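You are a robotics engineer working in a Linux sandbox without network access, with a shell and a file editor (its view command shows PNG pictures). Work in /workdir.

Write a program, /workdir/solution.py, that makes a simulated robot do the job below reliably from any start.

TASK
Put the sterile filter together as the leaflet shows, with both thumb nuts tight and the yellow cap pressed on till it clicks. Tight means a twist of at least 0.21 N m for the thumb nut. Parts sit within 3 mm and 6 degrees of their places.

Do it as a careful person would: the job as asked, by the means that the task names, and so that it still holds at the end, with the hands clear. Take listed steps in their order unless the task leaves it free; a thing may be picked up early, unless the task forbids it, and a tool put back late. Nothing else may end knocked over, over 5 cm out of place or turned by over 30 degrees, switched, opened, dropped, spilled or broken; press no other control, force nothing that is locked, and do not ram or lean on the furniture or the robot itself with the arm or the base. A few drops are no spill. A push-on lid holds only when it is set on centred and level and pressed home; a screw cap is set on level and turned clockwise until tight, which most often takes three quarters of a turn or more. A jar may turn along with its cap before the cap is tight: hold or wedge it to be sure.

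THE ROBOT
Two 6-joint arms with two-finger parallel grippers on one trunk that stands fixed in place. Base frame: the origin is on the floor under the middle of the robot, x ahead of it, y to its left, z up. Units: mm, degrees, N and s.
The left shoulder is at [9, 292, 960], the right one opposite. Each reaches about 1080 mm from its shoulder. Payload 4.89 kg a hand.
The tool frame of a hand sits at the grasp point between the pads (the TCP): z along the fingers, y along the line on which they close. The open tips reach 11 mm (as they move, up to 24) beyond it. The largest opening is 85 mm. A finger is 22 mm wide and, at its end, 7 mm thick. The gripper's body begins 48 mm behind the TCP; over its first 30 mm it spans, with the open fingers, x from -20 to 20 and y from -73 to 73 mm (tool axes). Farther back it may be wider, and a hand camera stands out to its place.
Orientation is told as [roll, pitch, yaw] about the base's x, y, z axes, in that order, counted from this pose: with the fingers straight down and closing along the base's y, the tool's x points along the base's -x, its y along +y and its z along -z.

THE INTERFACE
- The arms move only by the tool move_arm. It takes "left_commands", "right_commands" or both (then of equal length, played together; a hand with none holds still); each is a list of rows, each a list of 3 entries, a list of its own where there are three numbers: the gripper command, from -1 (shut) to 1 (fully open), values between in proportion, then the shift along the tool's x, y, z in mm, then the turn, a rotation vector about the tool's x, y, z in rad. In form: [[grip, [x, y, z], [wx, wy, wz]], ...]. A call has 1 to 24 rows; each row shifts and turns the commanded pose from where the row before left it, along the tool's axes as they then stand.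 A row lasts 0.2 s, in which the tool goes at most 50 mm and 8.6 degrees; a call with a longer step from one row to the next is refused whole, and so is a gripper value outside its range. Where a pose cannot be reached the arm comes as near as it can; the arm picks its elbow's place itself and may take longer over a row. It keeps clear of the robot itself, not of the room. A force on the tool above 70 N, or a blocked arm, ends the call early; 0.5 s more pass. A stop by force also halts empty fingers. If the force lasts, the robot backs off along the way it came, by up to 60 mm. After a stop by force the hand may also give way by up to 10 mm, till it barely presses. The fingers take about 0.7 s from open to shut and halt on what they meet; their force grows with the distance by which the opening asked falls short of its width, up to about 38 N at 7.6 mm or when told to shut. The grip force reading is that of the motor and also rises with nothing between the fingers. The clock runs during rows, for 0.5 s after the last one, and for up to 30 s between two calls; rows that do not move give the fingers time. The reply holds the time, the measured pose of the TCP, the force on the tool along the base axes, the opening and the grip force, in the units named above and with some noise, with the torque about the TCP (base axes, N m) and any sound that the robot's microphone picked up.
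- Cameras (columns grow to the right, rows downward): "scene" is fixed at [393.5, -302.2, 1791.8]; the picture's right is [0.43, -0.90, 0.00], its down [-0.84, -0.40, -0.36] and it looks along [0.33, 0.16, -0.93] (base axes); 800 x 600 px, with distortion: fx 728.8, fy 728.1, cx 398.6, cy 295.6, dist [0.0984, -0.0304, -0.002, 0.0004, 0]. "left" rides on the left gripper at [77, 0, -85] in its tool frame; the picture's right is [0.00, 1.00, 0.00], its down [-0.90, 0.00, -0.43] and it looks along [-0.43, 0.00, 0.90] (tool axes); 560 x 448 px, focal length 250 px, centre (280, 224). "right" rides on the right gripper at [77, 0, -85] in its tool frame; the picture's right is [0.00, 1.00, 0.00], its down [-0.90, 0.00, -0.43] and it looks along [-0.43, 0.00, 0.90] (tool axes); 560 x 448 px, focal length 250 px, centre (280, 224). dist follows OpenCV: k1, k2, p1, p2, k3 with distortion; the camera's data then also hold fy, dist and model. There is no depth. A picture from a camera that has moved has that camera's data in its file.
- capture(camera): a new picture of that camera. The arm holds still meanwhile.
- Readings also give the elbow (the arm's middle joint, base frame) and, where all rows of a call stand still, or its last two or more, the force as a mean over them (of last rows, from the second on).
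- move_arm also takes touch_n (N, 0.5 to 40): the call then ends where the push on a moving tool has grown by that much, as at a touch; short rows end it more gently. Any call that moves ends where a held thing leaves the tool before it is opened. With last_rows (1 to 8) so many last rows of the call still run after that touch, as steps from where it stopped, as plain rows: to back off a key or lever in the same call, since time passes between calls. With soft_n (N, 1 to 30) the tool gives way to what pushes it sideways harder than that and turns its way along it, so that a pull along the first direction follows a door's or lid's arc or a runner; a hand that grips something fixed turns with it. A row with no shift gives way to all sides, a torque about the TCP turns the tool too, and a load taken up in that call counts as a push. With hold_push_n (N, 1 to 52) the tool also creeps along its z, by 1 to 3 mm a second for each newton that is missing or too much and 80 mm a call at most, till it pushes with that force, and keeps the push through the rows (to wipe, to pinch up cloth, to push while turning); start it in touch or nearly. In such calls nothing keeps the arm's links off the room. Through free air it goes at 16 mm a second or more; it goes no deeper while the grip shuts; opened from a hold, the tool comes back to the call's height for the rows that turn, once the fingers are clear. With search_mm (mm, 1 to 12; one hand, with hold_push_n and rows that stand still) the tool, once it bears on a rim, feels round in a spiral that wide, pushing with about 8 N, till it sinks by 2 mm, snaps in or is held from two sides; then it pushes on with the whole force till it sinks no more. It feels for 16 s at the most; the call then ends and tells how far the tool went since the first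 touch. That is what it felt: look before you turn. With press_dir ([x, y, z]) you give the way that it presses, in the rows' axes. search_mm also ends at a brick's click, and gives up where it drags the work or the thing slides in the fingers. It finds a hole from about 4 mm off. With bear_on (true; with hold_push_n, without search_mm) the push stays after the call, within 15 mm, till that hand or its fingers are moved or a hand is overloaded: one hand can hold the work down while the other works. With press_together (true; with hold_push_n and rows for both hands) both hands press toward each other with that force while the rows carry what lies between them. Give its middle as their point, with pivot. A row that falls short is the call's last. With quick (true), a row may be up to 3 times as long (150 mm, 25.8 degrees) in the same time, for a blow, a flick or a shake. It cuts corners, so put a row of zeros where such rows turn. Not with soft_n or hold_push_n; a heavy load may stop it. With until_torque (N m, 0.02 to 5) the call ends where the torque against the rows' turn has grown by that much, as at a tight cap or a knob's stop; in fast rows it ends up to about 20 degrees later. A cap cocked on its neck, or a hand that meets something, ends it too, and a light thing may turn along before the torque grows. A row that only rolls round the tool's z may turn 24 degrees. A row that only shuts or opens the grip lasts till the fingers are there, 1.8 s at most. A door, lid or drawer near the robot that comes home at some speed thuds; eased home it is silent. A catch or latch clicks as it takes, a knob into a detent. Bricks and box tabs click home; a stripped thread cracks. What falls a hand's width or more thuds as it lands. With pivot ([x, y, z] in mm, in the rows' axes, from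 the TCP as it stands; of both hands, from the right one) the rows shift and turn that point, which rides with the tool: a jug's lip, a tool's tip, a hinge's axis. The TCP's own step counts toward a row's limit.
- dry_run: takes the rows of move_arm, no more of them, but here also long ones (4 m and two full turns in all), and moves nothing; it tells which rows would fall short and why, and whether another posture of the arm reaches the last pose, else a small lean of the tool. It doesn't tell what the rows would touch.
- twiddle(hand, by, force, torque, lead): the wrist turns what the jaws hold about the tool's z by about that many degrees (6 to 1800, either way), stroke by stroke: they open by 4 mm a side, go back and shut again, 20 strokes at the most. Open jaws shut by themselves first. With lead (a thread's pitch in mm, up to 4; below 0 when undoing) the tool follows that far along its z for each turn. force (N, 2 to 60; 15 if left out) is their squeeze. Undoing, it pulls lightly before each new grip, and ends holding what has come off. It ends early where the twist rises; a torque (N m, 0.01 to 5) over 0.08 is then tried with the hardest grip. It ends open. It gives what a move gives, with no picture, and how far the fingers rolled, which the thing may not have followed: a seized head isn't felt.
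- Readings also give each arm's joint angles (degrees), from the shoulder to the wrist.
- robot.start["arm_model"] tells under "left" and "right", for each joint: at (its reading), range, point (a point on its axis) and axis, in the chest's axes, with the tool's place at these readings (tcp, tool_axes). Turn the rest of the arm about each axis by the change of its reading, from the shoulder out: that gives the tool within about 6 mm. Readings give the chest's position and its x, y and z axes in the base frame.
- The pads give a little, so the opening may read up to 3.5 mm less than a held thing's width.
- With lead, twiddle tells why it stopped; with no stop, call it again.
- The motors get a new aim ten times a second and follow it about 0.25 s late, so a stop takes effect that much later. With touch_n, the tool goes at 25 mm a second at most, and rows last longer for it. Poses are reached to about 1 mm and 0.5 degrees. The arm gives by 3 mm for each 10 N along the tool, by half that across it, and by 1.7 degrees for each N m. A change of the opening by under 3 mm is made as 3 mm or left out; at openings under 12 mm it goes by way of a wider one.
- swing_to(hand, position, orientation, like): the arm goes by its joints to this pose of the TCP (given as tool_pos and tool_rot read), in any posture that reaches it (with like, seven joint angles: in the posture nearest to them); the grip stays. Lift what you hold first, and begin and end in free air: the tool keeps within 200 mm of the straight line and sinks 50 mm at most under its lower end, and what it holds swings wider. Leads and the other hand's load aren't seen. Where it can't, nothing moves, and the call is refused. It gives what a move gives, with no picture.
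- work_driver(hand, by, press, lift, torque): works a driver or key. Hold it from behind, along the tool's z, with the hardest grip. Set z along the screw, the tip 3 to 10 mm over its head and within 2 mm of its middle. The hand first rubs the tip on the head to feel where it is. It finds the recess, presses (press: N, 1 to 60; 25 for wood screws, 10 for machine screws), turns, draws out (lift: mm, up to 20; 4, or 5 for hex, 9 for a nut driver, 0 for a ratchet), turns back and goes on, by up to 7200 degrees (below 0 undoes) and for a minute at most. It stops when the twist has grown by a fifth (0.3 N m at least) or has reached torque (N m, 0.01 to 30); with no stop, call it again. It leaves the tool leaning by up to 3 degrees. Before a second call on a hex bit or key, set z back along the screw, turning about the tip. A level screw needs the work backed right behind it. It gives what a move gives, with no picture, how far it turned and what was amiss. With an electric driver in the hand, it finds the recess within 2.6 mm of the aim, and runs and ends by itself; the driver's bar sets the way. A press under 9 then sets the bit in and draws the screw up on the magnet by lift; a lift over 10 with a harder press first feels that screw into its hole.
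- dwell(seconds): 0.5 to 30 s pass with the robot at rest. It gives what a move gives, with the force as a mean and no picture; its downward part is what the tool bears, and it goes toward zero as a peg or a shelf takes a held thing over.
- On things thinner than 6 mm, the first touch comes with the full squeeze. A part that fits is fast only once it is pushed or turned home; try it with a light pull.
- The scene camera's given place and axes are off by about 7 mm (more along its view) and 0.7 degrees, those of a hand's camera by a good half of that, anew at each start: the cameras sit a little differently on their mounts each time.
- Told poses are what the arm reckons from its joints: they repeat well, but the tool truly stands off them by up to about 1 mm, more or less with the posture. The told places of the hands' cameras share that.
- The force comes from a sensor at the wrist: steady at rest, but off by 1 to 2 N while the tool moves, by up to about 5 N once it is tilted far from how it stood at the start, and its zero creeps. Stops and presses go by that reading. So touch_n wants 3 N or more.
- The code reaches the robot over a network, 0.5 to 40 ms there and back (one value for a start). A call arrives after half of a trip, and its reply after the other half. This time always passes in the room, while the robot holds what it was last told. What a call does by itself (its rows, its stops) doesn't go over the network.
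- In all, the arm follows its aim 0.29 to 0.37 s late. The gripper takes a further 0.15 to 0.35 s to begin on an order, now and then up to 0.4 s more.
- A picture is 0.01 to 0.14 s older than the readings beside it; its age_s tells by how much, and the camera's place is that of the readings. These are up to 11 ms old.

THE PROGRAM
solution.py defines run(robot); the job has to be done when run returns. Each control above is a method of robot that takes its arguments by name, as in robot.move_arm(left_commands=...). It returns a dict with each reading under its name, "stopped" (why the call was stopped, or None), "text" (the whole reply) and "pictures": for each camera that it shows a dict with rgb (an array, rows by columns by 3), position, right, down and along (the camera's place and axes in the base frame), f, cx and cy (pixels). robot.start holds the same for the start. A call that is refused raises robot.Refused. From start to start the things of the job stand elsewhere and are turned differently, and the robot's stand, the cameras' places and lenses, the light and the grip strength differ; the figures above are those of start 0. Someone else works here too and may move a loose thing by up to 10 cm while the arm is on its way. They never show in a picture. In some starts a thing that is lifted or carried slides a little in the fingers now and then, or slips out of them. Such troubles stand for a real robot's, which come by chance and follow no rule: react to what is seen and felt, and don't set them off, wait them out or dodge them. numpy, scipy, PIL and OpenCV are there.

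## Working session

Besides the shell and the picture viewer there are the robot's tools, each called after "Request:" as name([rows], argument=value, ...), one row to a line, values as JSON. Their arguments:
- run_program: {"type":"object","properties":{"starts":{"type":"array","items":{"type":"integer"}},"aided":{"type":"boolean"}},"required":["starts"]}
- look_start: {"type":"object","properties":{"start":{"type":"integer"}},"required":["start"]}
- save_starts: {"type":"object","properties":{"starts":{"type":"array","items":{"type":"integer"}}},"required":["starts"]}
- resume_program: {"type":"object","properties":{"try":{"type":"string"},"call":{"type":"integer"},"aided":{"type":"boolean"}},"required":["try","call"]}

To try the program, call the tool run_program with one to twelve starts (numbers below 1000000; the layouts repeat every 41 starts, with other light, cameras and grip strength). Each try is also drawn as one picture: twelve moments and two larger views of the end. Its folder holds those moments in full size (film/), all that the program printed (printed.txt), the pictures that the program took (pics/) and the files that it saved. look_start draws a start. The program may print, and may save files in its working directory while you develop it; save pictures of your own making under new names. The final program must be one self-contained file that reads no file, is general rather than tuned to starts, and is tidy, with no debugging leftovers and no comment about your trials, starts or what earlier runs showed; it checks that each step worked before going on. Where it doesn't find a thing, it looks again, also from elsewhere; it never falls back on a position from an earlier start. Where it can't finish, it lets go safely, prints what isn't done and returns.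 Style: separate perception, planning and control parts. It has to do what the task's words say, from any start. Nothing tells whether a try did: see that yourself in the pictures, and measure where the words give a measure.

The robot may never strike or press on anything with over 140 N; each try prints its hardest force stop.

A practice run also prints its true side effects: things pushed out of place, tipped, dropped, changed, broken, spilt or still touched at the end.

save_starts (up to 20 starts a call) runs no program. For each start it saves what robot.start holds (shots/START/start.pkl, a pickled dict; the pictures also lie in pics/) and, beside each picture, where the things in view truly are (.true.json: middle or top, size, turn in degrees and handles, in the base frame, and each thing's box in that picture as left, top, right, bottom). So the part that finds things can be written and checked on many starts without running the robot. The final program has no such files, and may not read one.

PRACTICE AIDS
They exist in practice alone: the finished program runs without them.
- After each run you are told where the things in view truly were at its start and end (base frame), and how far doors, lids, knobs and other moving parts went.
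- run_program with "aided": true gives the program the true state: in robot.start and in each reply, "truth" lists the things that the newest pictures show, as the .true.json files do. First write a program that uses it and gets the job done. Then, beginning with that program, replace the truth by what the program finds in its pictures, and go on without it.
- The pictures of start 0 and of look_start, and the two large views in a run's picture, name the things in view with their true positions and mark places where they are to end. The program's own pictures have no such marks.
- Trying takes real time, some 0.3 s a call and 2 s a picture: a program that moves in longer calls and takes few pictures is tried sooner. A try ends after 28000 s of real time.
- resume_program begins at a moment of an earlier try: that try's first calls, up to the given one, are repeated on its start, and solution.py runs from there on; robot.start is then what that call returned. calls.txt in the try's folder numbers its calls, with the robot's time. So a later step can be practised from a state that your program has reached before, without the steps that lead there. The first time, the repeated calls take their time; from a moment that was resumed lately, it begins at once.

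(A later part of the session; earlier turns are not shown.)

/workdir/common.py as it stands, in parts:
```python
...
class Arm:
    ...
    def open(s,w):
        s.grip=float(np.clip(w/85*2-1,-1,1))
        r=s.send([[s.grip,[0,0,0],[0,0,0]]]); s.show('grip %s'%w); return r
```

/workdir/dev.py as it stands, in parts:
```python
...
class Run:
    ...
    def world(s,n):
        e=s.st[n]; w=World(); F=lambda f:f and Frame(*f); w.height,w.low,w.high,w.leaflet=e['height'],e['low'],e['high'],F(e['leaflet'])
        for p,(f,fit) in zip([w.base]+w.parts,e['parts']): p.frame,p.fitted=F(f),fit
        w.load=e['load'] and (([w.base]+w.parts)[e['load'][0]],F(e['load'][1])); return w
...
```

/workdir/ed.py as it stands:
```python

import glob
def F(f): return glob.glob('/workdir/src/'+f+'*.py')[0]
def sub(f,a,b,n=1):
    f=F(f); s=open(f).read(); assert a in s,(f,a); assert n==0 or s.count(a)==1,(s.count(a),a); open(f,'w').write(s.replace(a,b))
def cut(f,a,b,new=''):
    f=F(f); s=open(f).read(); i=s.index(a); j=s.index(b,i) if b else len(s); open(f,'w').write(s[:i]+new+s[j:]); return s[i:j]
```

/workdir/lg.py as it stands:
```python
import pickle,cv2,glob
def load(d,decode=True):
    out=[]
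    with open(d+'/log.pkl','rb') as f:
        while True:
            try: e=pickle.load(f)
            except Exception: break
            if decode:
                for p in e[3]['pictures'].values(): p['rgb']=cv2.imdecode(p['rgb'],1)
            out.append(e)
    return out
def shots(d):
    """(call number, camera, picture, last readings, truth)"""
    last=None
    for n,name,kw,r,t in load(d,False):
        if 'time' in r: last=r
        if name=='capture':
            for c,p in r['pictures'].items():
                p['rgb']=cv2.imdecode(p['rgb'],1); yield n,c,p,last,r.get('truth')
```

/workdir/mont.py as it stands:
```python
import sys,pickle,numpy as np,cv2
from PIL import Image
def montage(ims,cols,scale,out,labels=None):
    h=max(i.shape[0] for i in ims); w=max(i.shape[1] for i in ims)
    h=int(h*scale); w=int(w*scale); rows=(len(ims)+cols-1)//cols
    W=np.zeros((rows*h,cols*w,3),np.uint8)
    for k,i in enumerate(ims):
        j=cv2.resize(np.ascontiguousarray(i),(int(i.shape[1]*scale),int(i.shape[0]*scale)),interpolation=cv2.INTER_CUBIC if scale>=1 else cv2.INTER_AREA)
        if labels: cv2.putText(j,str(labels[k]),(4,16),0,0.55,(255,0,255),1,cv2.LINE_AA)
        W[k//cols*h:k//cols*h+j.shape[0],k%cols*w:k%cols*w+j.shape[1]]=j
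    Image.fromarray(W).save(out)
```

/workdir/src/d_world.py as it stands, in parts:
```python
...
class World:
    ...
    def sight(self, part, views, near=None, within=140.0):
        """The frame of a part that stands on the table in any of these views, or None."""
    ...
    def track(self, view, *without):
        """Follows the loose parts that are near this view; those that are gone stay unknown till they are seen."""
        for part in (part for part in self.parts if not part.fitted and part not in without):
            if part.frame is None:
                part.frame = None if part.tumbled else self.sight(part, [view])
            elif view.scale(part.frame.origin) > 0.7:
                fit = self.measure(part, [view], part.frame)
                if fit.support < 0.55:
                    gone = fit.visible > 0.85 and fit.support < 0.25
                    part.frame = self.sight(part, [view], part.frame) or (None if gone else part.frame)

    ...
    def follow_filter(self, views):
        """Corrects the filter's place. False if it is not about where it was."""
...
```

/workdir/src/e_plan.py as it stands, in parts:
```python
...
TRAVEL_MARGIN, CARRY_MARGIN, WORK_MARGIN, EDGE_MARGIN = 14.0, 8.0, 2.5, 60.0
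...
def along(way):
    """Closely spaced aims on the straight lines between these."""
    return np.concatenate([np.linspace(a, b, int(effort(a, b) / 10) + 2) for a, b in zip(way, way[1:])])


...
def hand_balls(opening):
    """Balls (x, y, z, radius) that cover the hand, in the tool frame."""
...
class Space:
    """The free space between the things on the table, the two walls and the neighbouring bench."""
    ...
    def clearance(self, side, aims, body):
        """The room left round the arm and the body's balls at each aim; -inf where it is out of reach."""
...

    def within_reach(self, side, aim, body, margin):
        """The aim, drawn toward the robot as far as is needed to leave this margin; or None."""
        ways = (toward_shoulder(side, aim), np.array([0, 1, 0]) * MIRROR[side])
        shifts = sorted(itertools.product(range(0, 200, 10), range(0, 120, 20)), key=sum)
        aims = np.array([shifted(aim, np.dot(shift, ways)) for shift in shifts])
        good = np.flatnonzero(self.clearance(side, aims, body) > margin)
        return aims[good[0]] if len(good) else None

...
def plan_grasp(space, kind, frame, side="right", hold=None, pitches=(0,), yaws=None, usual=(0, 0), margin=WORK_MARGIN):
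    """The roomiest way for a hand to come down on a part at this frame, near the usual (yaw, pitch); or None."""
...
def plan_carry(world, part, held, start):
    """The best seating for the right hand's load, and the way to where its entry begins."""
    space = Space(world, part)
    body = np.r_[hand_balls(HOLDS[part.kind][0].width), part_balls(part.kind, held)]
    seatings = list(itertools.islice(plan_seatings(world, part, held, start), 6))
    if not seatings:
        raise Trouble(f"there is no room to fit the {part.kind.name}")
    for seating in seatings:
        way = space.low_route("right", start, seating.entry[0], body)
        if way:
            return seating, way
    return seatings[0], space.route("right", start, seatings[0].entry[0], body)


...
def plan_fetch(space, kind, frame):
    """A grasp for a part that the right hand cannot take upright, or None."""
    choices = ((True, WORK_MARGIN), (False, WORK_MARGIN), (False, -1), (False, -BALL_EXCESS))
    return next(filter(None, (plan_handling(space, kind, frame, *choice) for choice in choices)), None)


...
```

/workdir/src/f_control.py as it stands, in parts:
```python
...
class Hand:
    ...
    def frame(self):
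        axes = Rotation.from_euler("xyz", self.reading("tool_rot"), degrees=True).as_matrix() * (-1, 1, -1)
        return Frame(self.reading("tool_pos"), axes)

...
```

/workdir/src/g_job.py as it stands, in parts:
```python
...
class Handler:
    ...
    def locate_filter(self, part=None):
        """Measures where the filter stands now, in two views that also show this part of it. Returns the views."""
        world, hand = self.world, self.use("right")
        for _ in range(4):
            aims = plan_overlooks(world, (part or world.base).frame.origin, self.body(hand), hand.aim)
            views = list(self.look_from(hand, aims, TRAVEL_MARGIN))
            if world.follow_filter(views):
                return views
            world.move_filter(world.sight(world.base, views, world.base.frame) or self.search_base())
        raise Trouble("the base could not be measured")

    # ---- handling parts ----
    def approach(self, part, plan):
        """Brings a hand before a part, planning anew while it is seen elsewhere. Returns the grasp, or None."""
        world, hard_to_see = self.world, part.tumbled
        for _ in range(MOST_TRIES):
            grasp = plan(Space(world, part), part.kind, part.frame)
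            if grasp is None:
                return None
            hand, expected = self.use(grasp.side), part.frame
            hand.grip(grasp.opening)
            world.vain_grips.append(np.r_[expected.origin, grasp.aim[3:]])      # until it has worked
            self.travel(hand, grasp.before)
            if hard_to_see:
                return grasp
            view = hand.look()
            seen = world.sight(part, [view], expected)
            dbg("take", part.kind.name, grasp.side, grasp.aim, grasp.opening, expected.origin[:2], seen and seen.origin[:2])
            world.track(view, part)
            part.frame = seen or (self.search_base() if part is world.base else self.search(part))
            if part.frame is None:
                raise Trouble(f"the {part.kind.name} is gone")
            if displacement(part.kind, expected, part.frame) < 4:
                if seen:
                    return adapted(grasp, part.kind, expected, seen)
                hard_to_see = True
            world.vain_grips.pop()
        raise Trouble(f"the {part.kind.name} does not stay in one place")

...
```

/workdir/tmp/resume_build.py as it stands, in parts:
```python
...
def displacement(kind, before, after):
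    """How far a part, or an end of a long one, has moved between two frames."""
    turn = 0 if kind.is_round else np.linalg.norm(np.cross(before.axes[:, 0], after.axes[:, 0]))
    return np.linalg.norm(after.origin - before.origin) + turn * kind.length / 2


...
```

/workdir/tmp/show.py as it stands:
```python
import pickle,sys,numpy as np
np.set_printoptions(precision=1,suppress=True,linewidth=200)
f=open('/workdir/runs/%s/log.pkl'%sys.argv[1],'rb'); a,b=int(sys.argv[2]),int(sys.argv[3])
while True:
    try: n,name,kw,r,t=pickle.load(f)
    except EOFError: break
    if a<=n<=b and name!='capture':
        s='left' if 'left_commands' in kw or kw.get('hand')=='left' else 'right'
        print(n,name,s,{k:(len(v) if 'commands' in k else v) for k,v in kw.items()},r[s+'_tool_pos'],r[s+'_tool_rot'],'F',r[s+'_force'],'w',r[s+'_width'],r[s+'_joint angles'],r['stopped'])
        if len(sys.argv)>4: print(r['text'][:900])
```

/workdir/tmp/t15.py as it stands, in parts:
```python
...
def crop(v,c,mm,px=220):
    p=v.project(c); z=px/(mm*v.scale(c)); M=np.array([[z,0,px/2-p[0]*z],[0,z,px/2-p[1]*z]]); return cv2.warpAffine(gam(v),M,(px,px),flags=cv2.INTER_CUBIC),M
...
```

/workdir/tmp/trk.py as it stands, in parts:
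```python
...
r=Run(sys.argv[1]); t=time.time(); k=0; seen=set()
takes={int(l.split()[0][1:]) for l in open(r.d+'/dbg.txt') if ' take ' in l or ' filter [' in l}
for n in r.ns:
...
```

View /workdir/tmp/a.png

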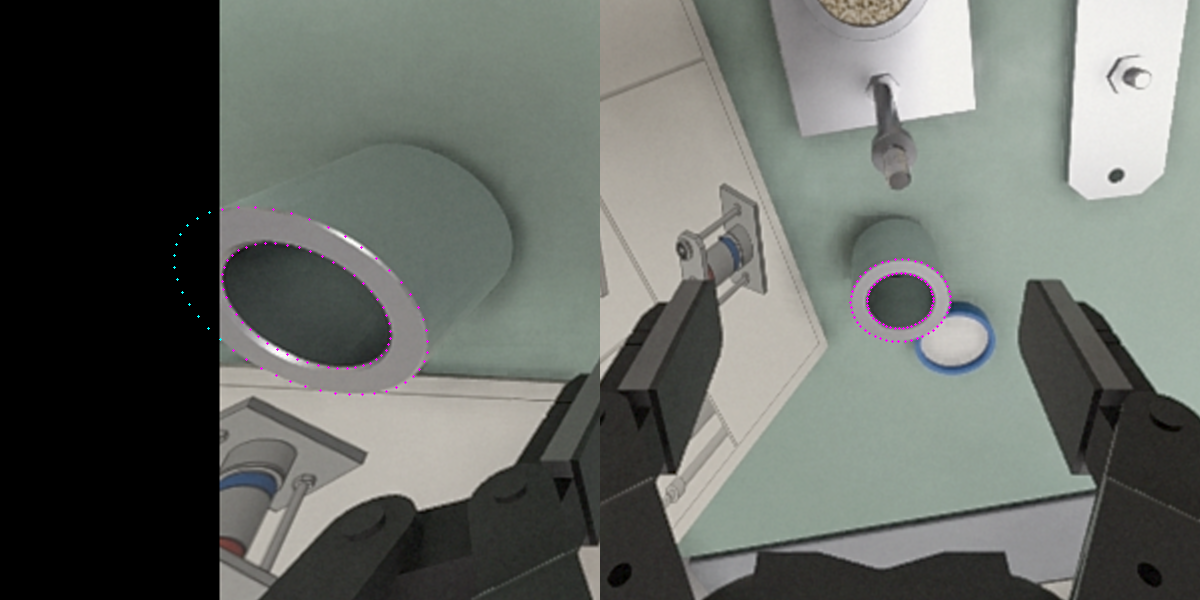

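```bash
cd /workdir; export OMP_NUM_THREADS=1 OPENBLAS_NUM_THREADS=1
cat > tmp/e.py <<'EOF'
from ed import *
sub('d_', "if not part.fitted and part not in without):", "if not (part.fitted or part.tumbled or part in without)):")
sub('d_', "part.frame = None if part.tumbled else self.sight(part, [view])", "part.frame = self.sight(part, [view])")
sub('d_', "Follows the loose parts that are near this view;", "Follows the standing parts that are near this view;")
sub('e_', """    def within_reach(self, side""", """    def room_for(self, grasp):
        \"\"\"The least room round the open hand as it goes in.\"\"\"
        return self.clearance(grasp.side, along([grasp.before, grasp.aim]), hand_balls(grasp.opening)).min()

    def within_reach(self, side""")
sub('g_', "planning anew while it is seen elsewhere. Returns the grasp, or None.", "planning anew while things are seen elsewhere. Returns the grasp, or None.")
sub('g_', """            grasp = plan(Space(world, part), part.kind, part.frame)
""", """            space = Space(world, part)
            grasp = plan(space, part.kind, part.frame)
""")
sub('g_', """            world.track(view, part)
""", """            world.track(view, part)
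            still_free = Space(world, part).room_for(grasp) >= min(space.room_for(grasp), CARRY_MARGIN) - 1
""")
sub('g_', "            if displacement(part.kind, expected, part.frame) < 4:", "            if still_free and displacement(part.kind, expected, part.frame) < 4:")
sub('g_', """            if world.follow_filter(views):
                return views
""", """            if world.follow_filter(views):
                for view in views:
                    world.track(view)
                return views
""")
EOF
python3 -c "exec(open('tmp/e.py').read())"; ./final.sh
python3 - <<'EOF'
exec(open('dev.py').read())
dbg=lambda *a:None
for d,n,i in (('053_start318',70,1),('053_start317',83,0),('053_start320',41,0)):
    r=Run(d); n=[k for k in r.ns if k>=n][0]; w=r.world(n); v=r.view(n); p=w.parts[i]
    sp=Space(w,p); g=plan_grasp(sp,p.kind,p.frame) or plan_fetch(sp,p.kind,p.frame); w.track(v,p); s2=Space(w,p)
    g2=plan_grasp(s2,p.kind,p.frame) or plan_fetch(s2,p.kind,p.frame)
    print(d,g.aim,sp.room_for(g),s2.room_for(g),'->',g2.side,g2.aim,s2.room_for(g2))
# parts wrongly lost or shifted by tracking in the filter views
for d in sorted(glob.glob('/workdir/runs/053_*')):
    r=Run(d); ns={int(l.split()[0][1:]) for l in open(d+'/dbg.txt') if ' filter [' in l}
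    ns|={r.ns[r.ns.index(n)-1] for n in ns if n in r.ns}
    for n in sorted(ns):
        if n not in r.st: continue
        w=r.world(n); old=[p.frame for p in w.parts]
        for p in w.parts: p.tumbled=p.frame is None or p.frame.axes[2,2]<.999
        w.track(r.view(n))
        for p,o in zip(w.parts,old):
            if o is not p.frame and (p.frame is None or displacement(p.kind,o,p.frame)>2): print(d[-3:],n,p.kind.name,o.origin[:2],p.frame and p.frame.origin[:2])
EOF
```

```text
2049 solution.py
once: ['__matmul__', 'dict', 'isinstance', 'staticmethod']
053_start318 [874.74  36.52 762.     5.    -6.  ] 49.73994920280657 24.053096489303243 -> right [874.74  36.52 762.     5.    -6.  ] 24.053096489303243
053_start317 [820.5   21.7  768.14 -35.     0.  ] 19.72656319063219 -7.718469150860415 -> right [820.5   21.7  768.14  25.     0.  ] 18.512365685411964
053_start320 [807.02 -51.18 765.9    0.     0.  ] 25.477573767799356 25.477573767799356 -> right [807.02 -51.18 765.9    0.     0.  ] 25.477573767799356
317 51 barrel [847.56 -56.81] [778.21 -46.47]
317 53 barrel [847.56 -56.81] [778.37 -46.98]
317 54 barrel [847.56 -56.81] [778.56 -46.94]
317 56 barrel [847.56 -56.81] [778.47 -46.53]
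317 99 barrel [847.56 -56.81] [778.28 -46.98]
317 101 barrel [847.56 -56.81] [778.19 -47.51]
317 102 barrel [847.56 -56.81] [777.95 -47.46]
317 104 barrel [847.56 -56.81] [778.18 -47.12]
317 159 barrel [847.56 -56.81] [776.55 -49.57]
317 161 barrel [847.56 -56.81] [776.48 -50.11]
317 162 barrel [847.56 -56.81] [776.36 -50.13]
317 164 barrel [847.56 -56.81] [776.55 -49.48]
318 85 barrel [742.48 -47.98] [ 868.92 -101.45]
318 90 barrel [742.48 -47.98] [ 869.   -101.39]
```

```bash
cd /workdir; ./final.sh; cp solution.py bak/final_0055.py; cp -r src bak/src_0055; awk '{n=substr($1,2)+0} n>=60 && n<=130' runs/053_start318/dbg.txt | grep -v 'filter \[' | cut -c1-170 | head -20; python3 tmp/show.py 053_start318 68 83 | cut -c1-150
```

```text
2049 solution.py
once: ['isinstance', 'dict', '__matmul__', 'staticmethod']
#60 seat support disc [-0.08 -0.18  0.5  -0.03  0.1 ] [0.6 0.4 1.2]
#66 pose support disc 2 [ 844.71 -271.38  788.88] [-0.05  0.15  0.99] 0.78 1.00 True
#66 noted support disc [1.21 0.31 1.91] 3.7 38.4 True False
#70 take membrane ring right [874.74  36.52 762.     5.    -6.  ] 74 [876.14  36.65] [875.12  36.34]
#72 gripped right [873.71  36.21 762.     5.    -6.  ] 0 56.0 43.3
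#80 take membrane ring right [845.98 -27.36 761.85   0.     0.  ] 74 [845.98 -27.36] [843.9  -26.64]
#83 Trying again: the membrane ring could not be gripped
#102 blob membrane ring [844.   -28.   747.88] 0.67
#113 pose membrane ring 5 [844.48 -27.05 746.05] [ 0.02 -0.02 -1.  ] 0.66 1.00 True
#113 pose membrane ring 5 [844.5  -27.05 746.02] [ 0.02 -0.02 -1.  ] 0.66 1.00 True
#113 noted membrane ring [242.92  24.72 -48.86] 0.8 -1.6 False False
#117 pose support disc 2 [ 845.05 -272.35  787.91] [ 0.06 -0.09  0.99] 0.71 0.99 True
#117 noted support disc [-1.92 -1.19  0.99] 2.5 38.6 True False
#121 take membrane ring right [844.38 -26.89 761.85 -40.     0.  ] 74 [844.38 -26.89] [843.92 -26.61]
#124 gripped right [843.92 -26.61 761.85 -40.     0.  ] 0.0 54.9 34.8
#125 pose membrane ring 1 [844.23 -26.29 747.68] [-0.  0.  1.] 0.63 1.00 True
#125 held membrane ring [-0.    0.01  0.44] True
#126 way [[844, -26, 780, -40, 0], [745, -121, 800, -40, 0], [715, -335, 800, -45, 0], [715, -377, 780, -45, 0], [715, -377, 828, -45, 0], [844, -271, 828, -45, 0]]
#130 pose membrane ring 1 [ 714.58 -376.39  764.19] [-0.  0.  1.] 0.61 1.00 True
#130 held membrane ring [-0.01  0.01  0.12] True
68 move_arm right {'right_commands': 14} [866.9, -154.3, 942.0] [-0.1, -6.1, 5.3] F [0.2, -0.3, 0.5] w 74.0 [9.3, 50.2, 0.0, 48.5, 104.8, 90.5, 4.0] N
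69 move_arm right {'right_commands': 9} [868.4, 36.1, 819.5] [0.2, -5.8, 4.7] F [-0.1, 0.3, 0.0] w 74.0 [21.5, 72.6, 0.0, 22.7, 101.0, 91.5, 16.7] Non
71 move_arm right {'right_commands': 12, 'touch_n': 7} [873.4, 36.2, 762.9] [0.2, -5.9, 4.7] F [0.5, 0.1, 0.4] w 74.0 [21.4, 76.7, 0.0, 22.7, 105.1, 9
72 move_arm right {'right_commands': 1} [873.3, 36.3, 762.7] [-0.1, -5.8, 5.1] F [-0.1, -0.1, 0.8] w 56.0 [21.5, 76.9, 0.0, 22.2, 104.7, 91.8, 16.3] N
73 move_arm right {'right_commands': 4} [873.7, 36.5, 779.8] [-0.1, -5.8, 5.1] F [0.0, 0.3, -0.2] w 56.0 [21.5, 76.1, 0.0, 21.4, 103.1, 91.8, 16.3] No
74 move_arm right {'right_commands': 6} [843.4, -27.4, 780.9] [-0.1, -6.3, 5.1] F [-0.7, 1.3, 0.5] w 56.0 [18.2, 62.6, 0.0, 49.0, 117.8, 91.5, 13.1] N
75 move_arm right {'right_commands': 17, 'touch_n': 4} [844.0, -27.3, 775.2] [-0.5, -6.5, 5.1] F [0.1, 0.1, 0.2] w 56.0 [18.4, 63.1, 0.0, 49.0, 118.3,
76 move_arm right {'right_commands': 1} [844.0, -27.4, 775.2] [0.1, -6.0, 5.0] F [-0.5, 0.3, 0.4] w 74.4 [18.2, 63.2, 0.0, 48.6, 117.7, 91.3, 13.1] No
77 move_arm right {'right_commands': 6} [843.9, -27.5, 820.3] [0.6, -5.6, 5.0] F [0.8, -0.6, 0.8] w 74.8 [18.0, 60.5, 0.0, 46.9, 113.0, 90.7, 13.0] No
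78 move_arm right {'right_commands': 1} [843.9, -27.5, 820.2] [0.6, -5.6, 5.0] F [0.6, -0.5, 0.7] w 74.8 [18.0, 60.5, 0.0, 46.9, 113.0, 90.7, 13.0] No
79 move_arm right {'right_commands': 4} [845.8, -27.3, 820.1] [0.1, 0.0, -0.1] F [0.0, 0.3, 0.4] w 74.8 [17.7, 64.7, 0.0, 37.0, 101.7, 89.9, 17.8] Non
81 move_arm right {'right_commands': 12, 'touch_n': 7} [844.0, -26.2, 769.9] [-0.1, 0.0, -0.1] F [-0.5, 0.8, 0.9] w 74.8 [17.9, 67.2, 0.0, 39.6, 106.7
82 move_arm right {'right_commands': 5} [844.2, -26.9, 771.6] [0.1, 0.0, -0.1] F [0.2, 0.2, 0.0] w 74.8 [17.8, 67.0, 0.0, 39.6, 106.6, 89.9, 17.9] Non
83 move_arm right {'right_commands': 5} [843.7, -27.1, 819.6] [0.1, 0.0, 0.3] F [0.5, 0.4, -0.1] w 74.8 [17.8, 64.4, 0.0, 37.7, 102.1, 89.9, 17.6] Non
```

Request:
run_program(starts=[321,322,323,324,325,326,327,328,341,342,343,344])

```text
start 321: the program ran to its end; ended at 944 s after 349 calls; force stops 0; side effects: none; picture: runs/054_start321/film.png
truly, at the start (base frame, mm): filter base middle [865.0, -113.0, 813.0], turned -83.0 degrees; porous support disc middle [863.0, 60.0, 747.0], turned 151.0 degrees; membrane ring middle [876.0, 168.0, 747.0], turned 21.0 degrees; filter barrel middle [728.0, 151.0, 767.0], turned 44.0 degrees; stepped seal middle [712.0, -186.0, 747.0], turned 73.0 degrees; head plate middle [733.0, -34.0, 754.0], turned -109.0 degrees; thumb nut middle [721.0, -255.0, 748.0], turned -95.0 degrees; thumb nut middle [815.0, -466.0, 748.0], turned -168.0 degrees; inlet cap middle [778.0, -351.0, 749.0], turned 49.0 degrees; track shoe middle [546.0, 351.0, 768.0], turned -95.0 degrees; retaining cap middle [440.0, 345.0, 747.0], turned 90.0 degrees; track shoe middle [545.0, 429.0, 768.0], turned -86.0 degrees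; star nut middle [460.0, 415.0, 748.0], turned 90.0 degrees; star nut middle [388.0, 415.0, 748.0], turned 90.0 degrees
truly, at the end (base frame, mm): filter base middle [865.0, -113.0, 813.0], turned -83.0 degrees; membrane ring middle [864.0, -114.0, 795.0], turned 119.0 degrees; filter barrel middle [865.0, -114.0, 824.0], turned 1.0 degrees; stepped seal middle [864.0, -113.0, 855.0], turned 91.0 degrees; head plate middle [864.0, -114.0, 877.0], turned -83.0 degrees; thumb nut middle [871.0, -173.0, 881.0], turned -146.0 degrees; thumb nut middle [856.0, -54.0, 881.0], turned 144.0 degrees; inlet cap middle [864.0, -114.0, 888.0], turned 38.0 degrees; track shoe middle [546.0, 351.0, 768.0], turned -95.0 degrees
The filter is assembled.

start 322: the program ran to its end; ended at 1508 s after 574 calls; force stops 0; side effects: none; picture: runs/054_start322/film.png
truly, at the start (base frame, mm): filter base middle [837.0, -177.0, 813.0], turned -116.0 degrees; porous support disc middle [704.0, -102.0, 747.0], turned 88.0 degrees; membrane ring middle [816.0, -19.0, 747.0], turned -145.0 degrees; filter barrel middle [770.0, 154.0, 767.0], turned -53.0 degrees; stepped seal middle [827.0, -455.0, 747.0], turned -115.0 degrees; head plate middle [738.0, -401.0, 754.0], turned -98.0 degrees; thumb nut middle [904.0, -504.0, 748.0], turned -27.0 degrees; thumb nut middle [870.0, -378.0, 748.0], turned -21.0 degrees; inlet cap middle [977.0, -438.0, 749.0], turned 63.0 degrees
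truly, at the end (base frame, mm): filter base middle [837.0, -177.0, 813.0], turned -116.0 degrees; porous support disc middle [836.0, -176.0, 787.0], turned 132.0 degrees; membrane ring middle [835.0, -176.0, 795.0], turned -42.0 degrees; filter barrel middle [836.0, -176.0, 824.0], turned 51.0 degrees; stepped seal middle [836.0, -177.0, 855.0], turned 45.0 degrees; head plate middle [836.0, -176.0, 877.0], turned -116.0 degrees; thumb nut middle [862.0, -122.0, 881.0], turned 170.0 degrees; thumb nut middle [809.0, -230.0, 881.0], turned -48.0 degrees; inlet cap middle [836.0, -176.0, 888.0], turned 150.0 degrees
Trying again: the head plate has slid in the fingers
Trying again: the thumb nut is not seen as it was gripped
Trying again: the thumb nut could not be gripped
Trying again: the thumb nut is not seen as it was gripped
Trying again: stopped in row 4 (right hand): the held thing left the tool; the commanded pose is now the measured one
The filter is assembled.

start 323: the program ran to its end; ended at 927 s after 336 calls; force stops 0; side effects: none; picture: runs/054_start323/film.png
truly, at the start (base frame, mm): filter base middle [782.0, -156.0, 813.0], turned -79.0 degrees; porous support disc middle [844.0, 103.0, 747.0], turned -107.0 degrees; membrane ring middle [805.0, 15.0, 747.0], turned 159.0 degrees; filter barrel middle [709.0, 148.0, 767.0], turned 34.0 degrees; stepped seal middle [915.0, -466.0, 747.0], turned 154.0 degrees; head plate middle [718.0, -447.0, 754.0], turned -99.0 degrees; thumb nut middle [837.0, -303.0, 748.0], turned 35.0 degrees; thumb nut middle [819.0, -475.0, 748.0], turned 113.0 degrees; inlet cap middle [843.0, -391.0, 749.0], turned -148.0 degrees; track shoe middle [495.0, 351.0, 768.0], turned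 -95.0 degrees; retaining cap middle [390.0, 345.0, 747.0], turned 90.0 degrees; track shoe middle [494.0, 429.0, 768.0], turned -86.0 degrees; star nut middle [410.0, 415.0, 748.0], turned 90.0 degrees; door middle [50.0, -622.0, 999.0], turned to 0.0 degrees (shut 0.0, open 100.0)
truly, at the end (base frame, mm): filter base middle [782.0, -157.0, 813.0], turned -79.0 degrees; porous support disc middle [781.0, -156.0, 787.0], turned -26.0 degrees; membrane ring middle [781.0, -157.0, 795.0], turned 129.0 degrees; filter barrel middle [781.0, -156.0, 824.0], turned -16.0 degrees; stepped seal middle [780.0, -157.0, 855.0], turned 85.0 degrees; head plate middle [781.0, -157.0, 877.0], turned -79.0 degrees; thumb nut middle [792.0, -216.0, 881.0], turned 29.0 degrees; thumb nut middle [770.0, -98.0, 881.0], turned 78.0 degrees; inlet cap middle [781.0, -157.0, 888.0], turned 153.0 degrees; track shoe middle [495.0, 351.0, 768.0], turned -95.0 degrees; pump leaflet middle [718.0, 560.0, 873.0], turned -90.0 degrees
truly, parts that move: door turns from 0 (shut) to 100 (open) degrees: 0 at the start, 0 to 0 on the way, 0 at the end
The filter is assembled.

start 324: the program ran to its end; ended at 948 s after 340 calls; force stops 0; side effects: none; picture: runs/054_start324/film.png
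truly, at the start (base frame, mm): filter base middle [752.0, -129.0, 813.0], turned 86.0 degrees; porous support disc middle [810.0, 11.0, 747.0], turned -180.0 degrees; membrane ring middle [738.0, 135.0, 747.0], turned 150.0 degrees; filter barrel middle [860.0, 132.0, 767.0], turned -50.0 degrees; stepped seal middle [792.0, -489.0, 747.0], turned 103.0 degrees; head plate middle [647.0, -106.0, 754.0], turned 91.0 degrees; thumb nut middle [654.0, -257.0, 748.0], turned -174.0 degrees; thumb nut middle [747.0, -356.0, 748.0], turned -38.0 degrees; inlet cap middle [661.0, -450.0, 749.0], turned -101.0 degrees; track shoe middle [496.0, 351.0, 768.0], turned -95.0 degrees
truly, at the end (base frame, mm): filter base middle [751.0, -130.0, 813.0], turned 88.0 degrees; membrane ring middle [753.0, -130.0, 795.0], turned -142.0 degrees; filter barrel middle [753.0, -131.0, 824.0], turned -107.0 degrees; head plate middle [753.0, -130.0, 877.0], turned 87.0 degrees; thumb nut middle [755.0, -70.0, 881.0], turned 136.0 degrees; thumb nut middle [751.0, -190.0, 881.0], turned -47.0 degrees; inlet cap middle [753.0, -130.0, 888.0], turned -33.0 degrees; track shoe middle [496.0, 351.0, 768.0], turned -95.0 degrees; track shoe middle [495.0, 429.0, 768.0], turned -86.0 degrees; retaining cap middle [390.0, 345.0, 747.0], turned 90.0 degrees; star nut middle [410.0, 415.0, 748.0], turned 90.0 degrees; pump drive middle [465.0, 560.0, 811.0], turned -90.0 degrees; pump leaflet middle [719.0, 560.0, 873.0], turned -90.0 degrees
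The filter is assembled.

start 325: the program ran to its end; ended at 1081 s after 422 calls; force stops 0; side effects: none; picture: runs/054_start325/film.png
truly, at the start (base frame, mm): filter base middle [908.0, -163.0, 813.0], turned -82.0 degrees; porous support disc middle [878.0, -6.0, 747.0], turned -137.0 degrees; membrane ring middle [762.0, -95.0, 747.0], turned 63.0 degrees; filter barrel middle [795.0, 110.0, 767.0], turned -139.0 degrees; stepped seal middle [954.0, -467.0, 747.0], turned 80.0 degrees; head plate middle [878.0, -356.0, 754.0], turned -2.0 degrees; thumb nut middle [879.0, -426.0, 748.0], turned -129.0 degrees; thumb nut middle [768.0, -417.0, 748.0], turned 97.0 degrees; inlet cap middle [883.0, -482.0, 749.0], turned 174.0 degrees; door middle [150.0, -622.0, 999.0], turned to 0.0 degrees (shut 0.0, open 100.0); track shoe middle [596.0, 351.0, 768.0], turned -95.0 degrees
truly, at the end (base frame, mm): filter base middle [886.0, -163.0, 813.0], turned -82.0 degrees; porous support disc middle [885.0, -163.0, 787.0], turned 161.0 degrees; membrane ring middle [885.0, -162.0, 795.0], turned 141.0 degrees; filter barrel middle [885.0, -162.0, 824.0], turned -177.0 degrees; stepped seal middle [884.0, -163.0, 855.0], turned 78.0 degrees; head plate middle [885.0, -163.0, 877.0], turned 98.0 degrees; thumb nut middle [892.0, -222.0, 881.0], turned 178.0 degrees; thumb nut middle [876.0, -103.0, 881.0], turned 49.0 degrees; inlet cap middle [885.0, -163.0, 888.0], turned 161.0 degrees
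truly, parts that move: door turns from 0 (shut) to 100 (open) degrees: 0 at the start, 0 to 0 on the way, 0 at the end
Trying again: the barrel has slid in the fingers
Trying again: the barrel has slid in the fingers
The filter is assembled.

start 326: the program ran to its end; ended at 1032 s after 389 calls; force stops 0; side effects: none; picture: runs/054_start326/film.png
truly, at the start (base frame, mm): filter base middle [809.0, -185.0, 813.0], turned -88.0 degrees; porous support disc middle [799.0, 74.0, 747.0], turned -114.0 degrees; membrane ring middle [704.0, 72.0, 747.0], turned -94.0 degrees; filter barrel middle [898.0, 150.0, 767.0], turned -156.0 degrees; stepped seal middle [773.0, -403.0, 747.0], turned -99.0 degrees; head plate middle [663.0, -116.0, 754.0], turned -85.0 degrees; thumb nut middle [832.0, -18.0, 748.0], turned 82.0 degrees; thumb nut middle [644.0, -374.0, 748.0], turned -154.0 degrees; inlet cap middle [706.0, -387.0, 749.0], turned 7.0 degrees; track shoe middle [496.0, 351.0, 768.0], turned -95.0 degrees; filter leaflet middle [989.0, -160.0, 873.0], turned -90.0 degrees
truly, at the end (base frame, mm): filter base middle [809.0, -185.0, 813.0], turned -88.0 degrees; membrane ring middle [809.0, -185.0, 795.0], turned -162.0 degrees; filter barrel middle [808.0, -184.0, 824.0], turned 127.0 degrees; stepped seal middle [808.0, -184.0, 855.0], turned -107.0 degrees; head plate middle [808.0, -184.0, 877.0], turned -88.0 degrees; thumb nut middle [806.0, -125.0, 881.0], turned 43.0 degrees; thumb nut middle [810.0, -245.0, 881.0], turned -169.0 degrees; inlet cap middle [809.0, -184.0, 889.0], turned 12.0 degrees; track shoe middle [496.0, 351.0, 768.0], turned -95.0 degrees; track shoe middle [495.0, 429.0, 768.0], turned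 -86.0 degrees; pump drive middle [465.0, 560.0, 811.0], turned -90.0 degrees; pump leaflet middle [719.0, 560.0, 873.0], turned -90.0 degrees
Trying again: stopped in row 9 (left hand): the held thing left the tool; the commanded pose is now the measured one
Trying again: the thumb nut could not be gripped
The filter is assembled.

start 327: the program ran to its end; ended at 966 s after 340 calls; force stops 0; side effects: none; picture: runs/054_start327/film.png
truly, at the start (base frame, mm): filter base middle [812.0, -162.0, 813.0], turned 64.0 degrees; porous support disc middle [859.0, -6.0, 747.0], turned 13.0 degrees; membrane ring middle [840.0, 115.0, 747.0], turned 155.0 degrees; filter barrel middle [736.0, 14.0, 767.0], turned 105.0 degrees; stepped seal middle [974.0, -493.0, 747.0], turned -164.0 degrees; head plate middle [850.0, -365.0, 754.0], turned 71.0 degrees; thumb nut middle [728.0, -405.0, 748.0], turned 45.0 degrees; thumb nut middle [764.0, -495.0, 748.0], turned 117.0 degrees; inlet cap middle [702.0, -103.0, 749.0], turned -101.0 degrees; track shoe middle [545.0, 351.0, 768.0], turned -95.0 degrees; retaining cap middle [440.0, 345.0, 747.0], turned 90.0 degrees; track shoe middle [544.0, 429.0, 768.0], turned -86.0 degrees
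truly, at the end (base frame, mm): filter base middle [811.0, -162.0, 813.0], turned 64.0 degrees; porous support disc middle [813.0, -163.0, 787.0], turned 56.0 degrees; membrane ring middle [814.0, -163.0, 795.0], turned -162.0 degrees; filter barrel middle [814.0, -162.0, 824.0], turned 148.0 degrees; stepped seal middle [813.0, -163.0, 855.0], turned -95.0 degrees; head plate middle [813.0, -163.0, 877.0], turned 63.0 degrees; thumb nut middle [786.0, -217.0, 881.0], turned 10.0 degrees; thumb nut middle [839.0, -109.0, 881.0], turned 112.0 degrees; inlet cap middle [813.0, -162.0, 889.0], turned 3.0 degrees
The filter is assembled.

start 328: the program ran to its end; ended at 936 s after 344 calls; force stops 0; side effects: none; picture: runs/054_start328/film.png
truly, at the start (base frame, mm): filter base middle [750.0, -195.0, 813.0], turned -95.0 degrees; porous support disc middle [777.0, 37.0, 747.0], turned -62.0 degrees; membrane ring middle [631.0, 67.0, 747.0], turned -129.0 degrees; filter barrel middle [761.0, 167.0, 767.0], turned 11.0 degrees; stepped seal middle [944.0, -441.0, 747.0], turned -161.0 degrees; head plate middle [614.0, -141.0, 754.0], turned -89.0 degrees; thumb nut middle [696.0, -427.0, 748.0], turned 40.0 degrees; thumb nut middle [716.0, -349.0, 748.0], turned 166.0 degrees; inlet cap middle [796.0, -432.0, 749.0], turned 143.0 degrees
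truly, at the end (base frame, mm): filter base middle [750.0, -196.0, 813.0], turned -95.0 degrees; porous support disc middle [749.0, -195.0, 787.0], turned -26.0 degrees; membrane ring middle [749.0, -196.0, 795.0], turned -175.0 degrees; filter barrel middle [749.0, -196.0, 824.0], turned 96.0 degrees; stepped seal middle [749.0, -195.0, 855.0], turned 123.0 degrees; head plate middle [749.0, -195.0, 877.0], turned -95.0 degrees; thumb nut middle [754.0, -136.0, 881.0], turned -11.0 degrees; thumb nut middle [744.0, -255.0, 881.0], turned 122.0 degrees; inlet cap middle [749.0, -195.0, 888.0], turned 158.0 degrees; track shoe middle [445.0, 351.0, 768.0], turned -95.0 degrees; track shoe middle [444.0, 429.0, 768.0], turned -86.0 degrees; retaining cap middle [340.0, 345.0, 747.0], turned 90.0 degrees; star nut middle [360.0, 415.0, 748.0], turned 90.0 degrees; star nut middle [288.0, 415.0, 748.0], turned 90.0 degrees; pump drive middle [415.0, 560.0, 811.0], turned -90.0 degrees; pump leaflet middle [668.0, 560.0, 873.0], turned -90.0 degrees
The filter is assembled.

start 341: the program ran to its end; ended at 986 s after 364 calls; force stops 0; side effects: none; picture: runs/054_start341/film.png
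truly, at the start (base frame, mm): filter base middle [778.0, -207.0, 813.0], turned -93.0 degrees; porous support disc middle [703.0, 77.0, 747.0], turned 37.0 degrees; membrane ring middle [906.0, 87.0, 747.0], turned 133.0 degrees; filter barrel middle [721.0, -20.0, 767.0], turned 26.0 degrees; stepped seal middle [678.0, -477.0, 747.0], turned 44.0 degrees; head plate middle [670.0, -217.0, 754.0], turned -92.0 degrees; thumb nut middle [725.0, -346.0, 748.0], turned -51.0 degrees; thumb nut middle [773.0, -461.0, 748.0], turned 100.0 degrees; inlet cap middle [807.0, -383.0, 749.0], turned 126.0 degrees; track shoe middle [495.0, 301.0, 768.0], turned -95.0 degrees
truly, at the end (base frame, mm): filter base middle [778.0, -207.0, 813.0], turned -93.0 degrees; membrane ring middle [777.0, -207.0, 795.0], turned -179.0 degrees; filter barrel middle [777.0, -207.0, 824.0], turned 62.0 degrees; stepped seal middle [777.0, -207.0, 855.0], turned 51.0 degrees; head plate middle [778.0, -206.0, 877.0], turned 87.0 degrees; thumb nut middle [774.0, -267.0, 881.0], turned -84.0 degrees; thumb nut middle [780.0, -147.0, 881.0], turned 81.0 degrees; inlet cap middle [778.0, -206.0, 888.0], turned 143.0 degrees; track shoe middle [495.0, 301.0, 768.0], turned -95.0 degrees; track shoe middle [494.0, 379.0, 768.0], turned -86.0 degrees; pump leaflet middle [719.0, 510.0, 873.0], turned -90.0 degrees
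Trying again: the membrane ring could not be gripped
The filter is assembled.

start 342: the program ran to its end; ended at 1098 s after 429 calls; force stops 0; side effects: none; picture: runs/054_start342/film.png
truly, at the start (base frame, mm): filter base middle [872.0, -210.0, 813.0], turned -90.0 degrees; porous support disc middle [879.0, 59.0, 747.0], turned 166.0 degrees; membrane ring middle [734.0, -97.0, 747.0], turned 174.0 degrees; filter barrel middle [821.0, -38.0, 767.0], turned -144.0 degrees; stepped seal middle [777.0, -442.0, 747.0], turned -154.0 degrees; head plate middle [752.0, -234.0, 754.0], turned 71.0 degrees; thumb nut middle [779.0, -353.0, 748.0], turned 34.0 degrees; thumb nut middle [999.0, -475.0, 748.0], turned 180.0 degrees; inlet cap middle [895.0, -480.0, 749.0], turned 70.0 degrees; track shoe middle [545.0, 301.0, 768.0], turned -95.0 degrees; door middle [100.0, -672.0, 999.0], turned to 0.0 degrees (shut 0.0, open 100.0)
truly, at the end (base frame, mm): filter base middle [871.0, -210.0, 813.0], turned -90.0 degrees; porous support disc middle [870.0, -210.0, 787.0], turned -154.0 degrees; membrane ring middle [871.0, -209.0, 795.0], turned -146.0 degrees; filter barrel middle [870.0, -210.0, 824.0], turned -104.0 degrees; stepped seal middle [870.0, -210.0, 855.0], turned -133.0 degrees; head plate middle [870.0, -209.0, 877.0], turned 90.0 degrees; thumb nut middle [870.0, -270.0, 881.0], turned -26.0 degrees; thumb nut middle [870.0, -150.0, 881.0], turned 135.0 degrees; inlet cap middle [870.0, -209.0, 888.0], turned 176.0 degrees; track shoe middle [545.0, 301.0, 768.0], turned -95.0 degrees; pump leaflet middle [769.0, 510.0, 873.0], turned -90.0 degrees
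truly, parts that move: door turns from 0 (shut) to 100 (open) degrees: 0 at the start, 0 to 0 on the way, 0 at the end
Trying again: stopped in row 10 (right hand): the held thing left the tool; the commanded pose is now the measured one
The filter is assembled.

start 343: the program ran to its end; ended at 939 s after 345 calls; force stops 0; side effects: none; picture: runs/054_start343/film.png
truly, at the start (base frame, mm): filter base middle [872.0, -260.0, 813.0], turned -90.0 degrees; porous support disc middle [849.0, 42.0, 747.0], turned 29.0 degrees; membrane ring middle [754.0, -151.0, 747.0], turned 84.0 degrees; filter barrel middle [953.0, 28.0, 767.0], turned 68.0 degrees; stepped seal middle [876.0, -103.0, 747.0], turned 145.0 degrees; head plate middle [743.0, -303.0, 754.0], turned -121.0 degrees; thumb nut middle [840.0, -419.0, 748.0], turned 93.0 degrees; thumb nut middle [758.0, -484.0, 748.0], turned -134.0 degrees; inlet cap middle [710.0, -536.0, 749.0], turned 66.0 degrees; track shoe middle [546.0, 251.0, 768.0], turned -95.0 degrees; retaining cap middle [440.0, 245.0, 747.0], turned 90.0 degrees
truly, at the end (base frame, mm): filter base middle [871.0, -260.0, 813.0], turned -90.0 degrees; porous support disc middle [870.0, -260.0, 787.0], turned -7.0 degrees; membrane ring middle [870.0, -260.0, 795.0], turned 7.0 degrees; filter barrel middle [869.0, -260.0, 824.0], turned 112.0 degrees; stepped seal middle [870.0, -260.0, 855.0], turned 164.0 degrees; head plate middle [870.0, -259.0, 877.0], turned -90.0 degrees; thumb nut middle [870.0, -320.0, 881.0], turned 34.0 degrees; thumb nut middle [870.0, -200.0, 881.0], turned -131.0 degrees; inlet cap middle [870.0, -260.0, 889.0], turned 66.0 degrees; track shoe middle [544.0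, 329.0, 768.0], turned -86.0 degrees; star nut middle [460.0, 315.0, 748.0], turned 90.0 degrees; track shoe middle [546.0, 251.0, 768.0], turned -95.0 degrees; pump drive middle [515.0, 460.0, 811.0], turned -90.0 degrees; retaining cap middle [440.0, 245.0, 747.0], turned 90.0 degrees; pump leaflet middle [769.0, 460.0, 873.0], turned -90.0 degrees
Trying again: the head plate has slid in the fingers
The filter is assembled.

start 344: the program ran to its end; ended at 1256 s after 486 calls; force stops 0; side effects: none; picture: runs/054_start344/film.png
truly, at the start (base frame, mm): filter base middle [813.0, -211.0, 813.0], turned -80.0 degrees; porous support disc middle [801.0, -26.0, 747.0], turned 153.0 degrees; membrane ring middle [699.0, -14.0, 747.0], turned -124.0 degrees; filter barrel middle [731.0, 87.0, 767.0], turned -133.0 degrees; stepped seal middle [689.0, -389.0, 747.0], turned -72.0 degrees; head plate middle [683.0, -256.0, 754.0], turned -75.0 degrees; thumb nut middle [819.0, -421.0, 748.0], turned -153.0 degrees; thumb nut middle [908.0, -472.0, 748.0], turned -172.0 degrees; inlet cap middle [789.0, -352.0, 749.0], turned -112.0 degrees; track shoe middle [496.0, 301.0, 768.0], turned -95.0 degrees; retaining cap middle [390.0, 295.0, 747.0], turned 90.0 degrees; track shoe middle [495.0, 379.0, 768.0], turned -86.0 degrees; star nut middle [410.0, 365.0, 748.0], turned 90.0 degrees
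truly, at the end (base frame, mm): filter base middle [813.0, -211.0, 813.0], turned -80.0 degrees; porous support disc middle [812.0, -212.0, 787.0], turned 87.0 degrees; membrane ring middle [811.0, -211.0, 795.0], turned -89.0 degrees; filter barrel middle [811.0, -211.0, 824.0], turned 158.0 degrees; stepped seal middle [811.0, -211.0, 855.0], turned -132.0 degrees; head plate middle [811.0, -211.0, 877.0], turned -80.0 degrees; thumb nut middle [822.0, -270.0, 881.0], turned 157.0 degrees; thumb nut middle [801.0, -152.0, 881.0], turned -144.0 degrees; inlet cap middle [811.0, -211.0, 888.0], turned -143.0 degrees; pump leaflet middle [719.0, 510.0, 873.0], turned -90.0 degrees
Trying again: the barrel has slid in the fingers
Trying again: the barrel has slid in the fingers
Trying again: stopped in row 5 (right hand): the held thing left the tool; the commanded pose is now the measured one
Trying again: stopped in row 5 (right hand): the held thing left the tool; the commanded pose is now the measured one
The filter is assembled.
```

```bash
cd /workdir; cmp solution.py runs/054_start321/solution.py && echo same; python3 - <<'EOF'
import glob,numpy as np
from PIL import Image, ImageDraw
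ims=[]
for d in sorted(glob.glob('runs/054_*')):
    im=Image.open(sorted(glob.glob(d+'/pics/*right.png'))[-1]).convert('RGB').crop((90,0,470,340)); ImageDraw.Draw(im).text((4,4),d[-3:],fill='red'); ims.append(im)
f=Image.open('runs/054_start324/film.png').convert('RGB')
P=sorted(glob.glob('runs/054_start324/pics/*right.png'))
W=Image.new('RGB',(380*4,340*3))
for i,im in enumerate(ims): W.paste(im,(380*(i%4),340*(i//4)))
W.save('tmp/end054.png')
W=Image.new('RGB',(224*8,180*5))
for i,p in enumerate(P[15:55]): W.paste(Image.open(p).convert('RGB').resize((224,180)),(224*(i%8),180*(i//8)))
W.save('tmp/a.png')
EOF
grep -nE "dbg|open\(|pickle|truth|np\.load|imwrite|sleep|start [0-9]|trial" solution.py; grep -n "print(" solution.py; grep -n "#" solution.py | grep -v "====" | cut -c1-170
```

```text
same
2018:                print("Trying again:", trouble)
2045:        print("The filter is assembled.")
2047:        print(f"Stopped because {reason}. Not done:", ", ".join(part.kind.name for part in dict.fromkeys(to_do)))
22:# Dimensions
29:    width: float        # across the fingers; the diameter of a round part
31:    height: float       # of the main body
33:    seat: float         # height of its underside in the finished filter
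50:# How far a part goes over or into its mate before it rests, and how far it is then screwed or pressed on.
60:BENCH_HEIGHT = 740.0    # the standard height; the true one is measured with the camera
146:# Perception
149:TABLE_GREENNESS = 0.12  # by how much the table is greener than grey, in log colour
378:# The rims that make a part's outline, as (inset from its footprint, height): the top one, and the
379:# lower one that shows on the near side or, of the barrel, the bore. The edges are rounded.
415:    support: float      # the share of the visible outline that lies on an edge in the picture
416:    visible: float      # the share of the outline that is visible
417:    doubt: np.ndarray   # the standard error of each fitted quantity
477:    # Most views show the front and right edges, while the leaflet hides the back one from many.
531:# The edges that run round a part, as (radius, height, which way the face looks). The first two
532:# bound its body. Holes have a negative radius, and an outline that is not round has none.
669:    frame: Frame = None     # None while it is in a hand or its place is unknown
670:    offset: float = 0.0     # of its seat along the base
672:    tumbled: bool = False   # it may lie any way up, or on other things
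694:        self.vain_grips = []    # rows of (a part's x, y, z, the hand's yaw and pitch), since a grip last worked
695:        self.vain_places = []   # where the part in work was put down and did not come to stand upright
752:                elif part.kind is BARREL:   # seen against the grey wall, only its edges stand out
861:# Planning. An aim is a pose of the TCP: (x, y, z, yaw, pitch).
864:SHOULDER = np.array([60.0, -420.0, 960.0])      # the right one; the left arm is its mirror image
870:BALL_EXCESS = 6.0               # how far the balls that cover the hand may stand out from it
871:ARM_MARGIN = 35.0               # the extra room between the arm's links and the things on the table
872:HAND_ROOM = 40.0                # so far from the base, a hand can get at a part
874:OVER_STUDS = STUD_HEIGHT + 52   # the height of the TCP at which the fingers are clear of the whole filter
987:            arm_room -= BALL_EXCESS * (arm_room < 0)    # unlike the hand's, the arm's balls have nothing to spare
1062:    height: float       # over the part's underside, of the point of the pads that lies PAD_DEPTH from their tips
1064:    give: float = 0.0   # by how much narrower the part may become as it turns between the closing fingers
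1070:STEEPEST_SET_DOWN = -45.5   # beyond this pitch the camera meets the table
1071:# The first hold is the one for fitting the part; a second one serves only to fetch it.
1082:    before: np.ndarray      # the aim from which the hand goes straight in
1085:    tip_by: float = 0.0     # the change of pitch before the part is set down
1143:    aim: np.ndarray     # with the part at rest
1144:    away: np.ndarray    # to which the empty hand rises
1145:    entry: list         # from low beside the base, up and across to just over the seat
1262:    top = np.r_[rim[:, :2].mean(axis=0), rim[:, 2].max()] + (PAD_DEPTH, 0, 0)   # leaning tips touch with their heels
1415:# Control
1544:# The job
1556:    frame: Frame        # in the tool frame
1568:    # ---- getting about ----
1605:    # ---- finding things ----
1695:    # ---- handling parts ----
1707:            world.vain_grips.append(np.r_[expected.origin, grasp.aim[3:]])      # until it has worked
1754:        held.origin[1] -= held.outer(grasp.hold.height * UP)[1]     # the fingers centre it
1830:    in_doubt = False    # whether a trouble may have disturbed what is already fitted
2039:    to_do.insert(ORDER.index(CAP), first_nut)   # it is tried once more when the second one is tight
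```

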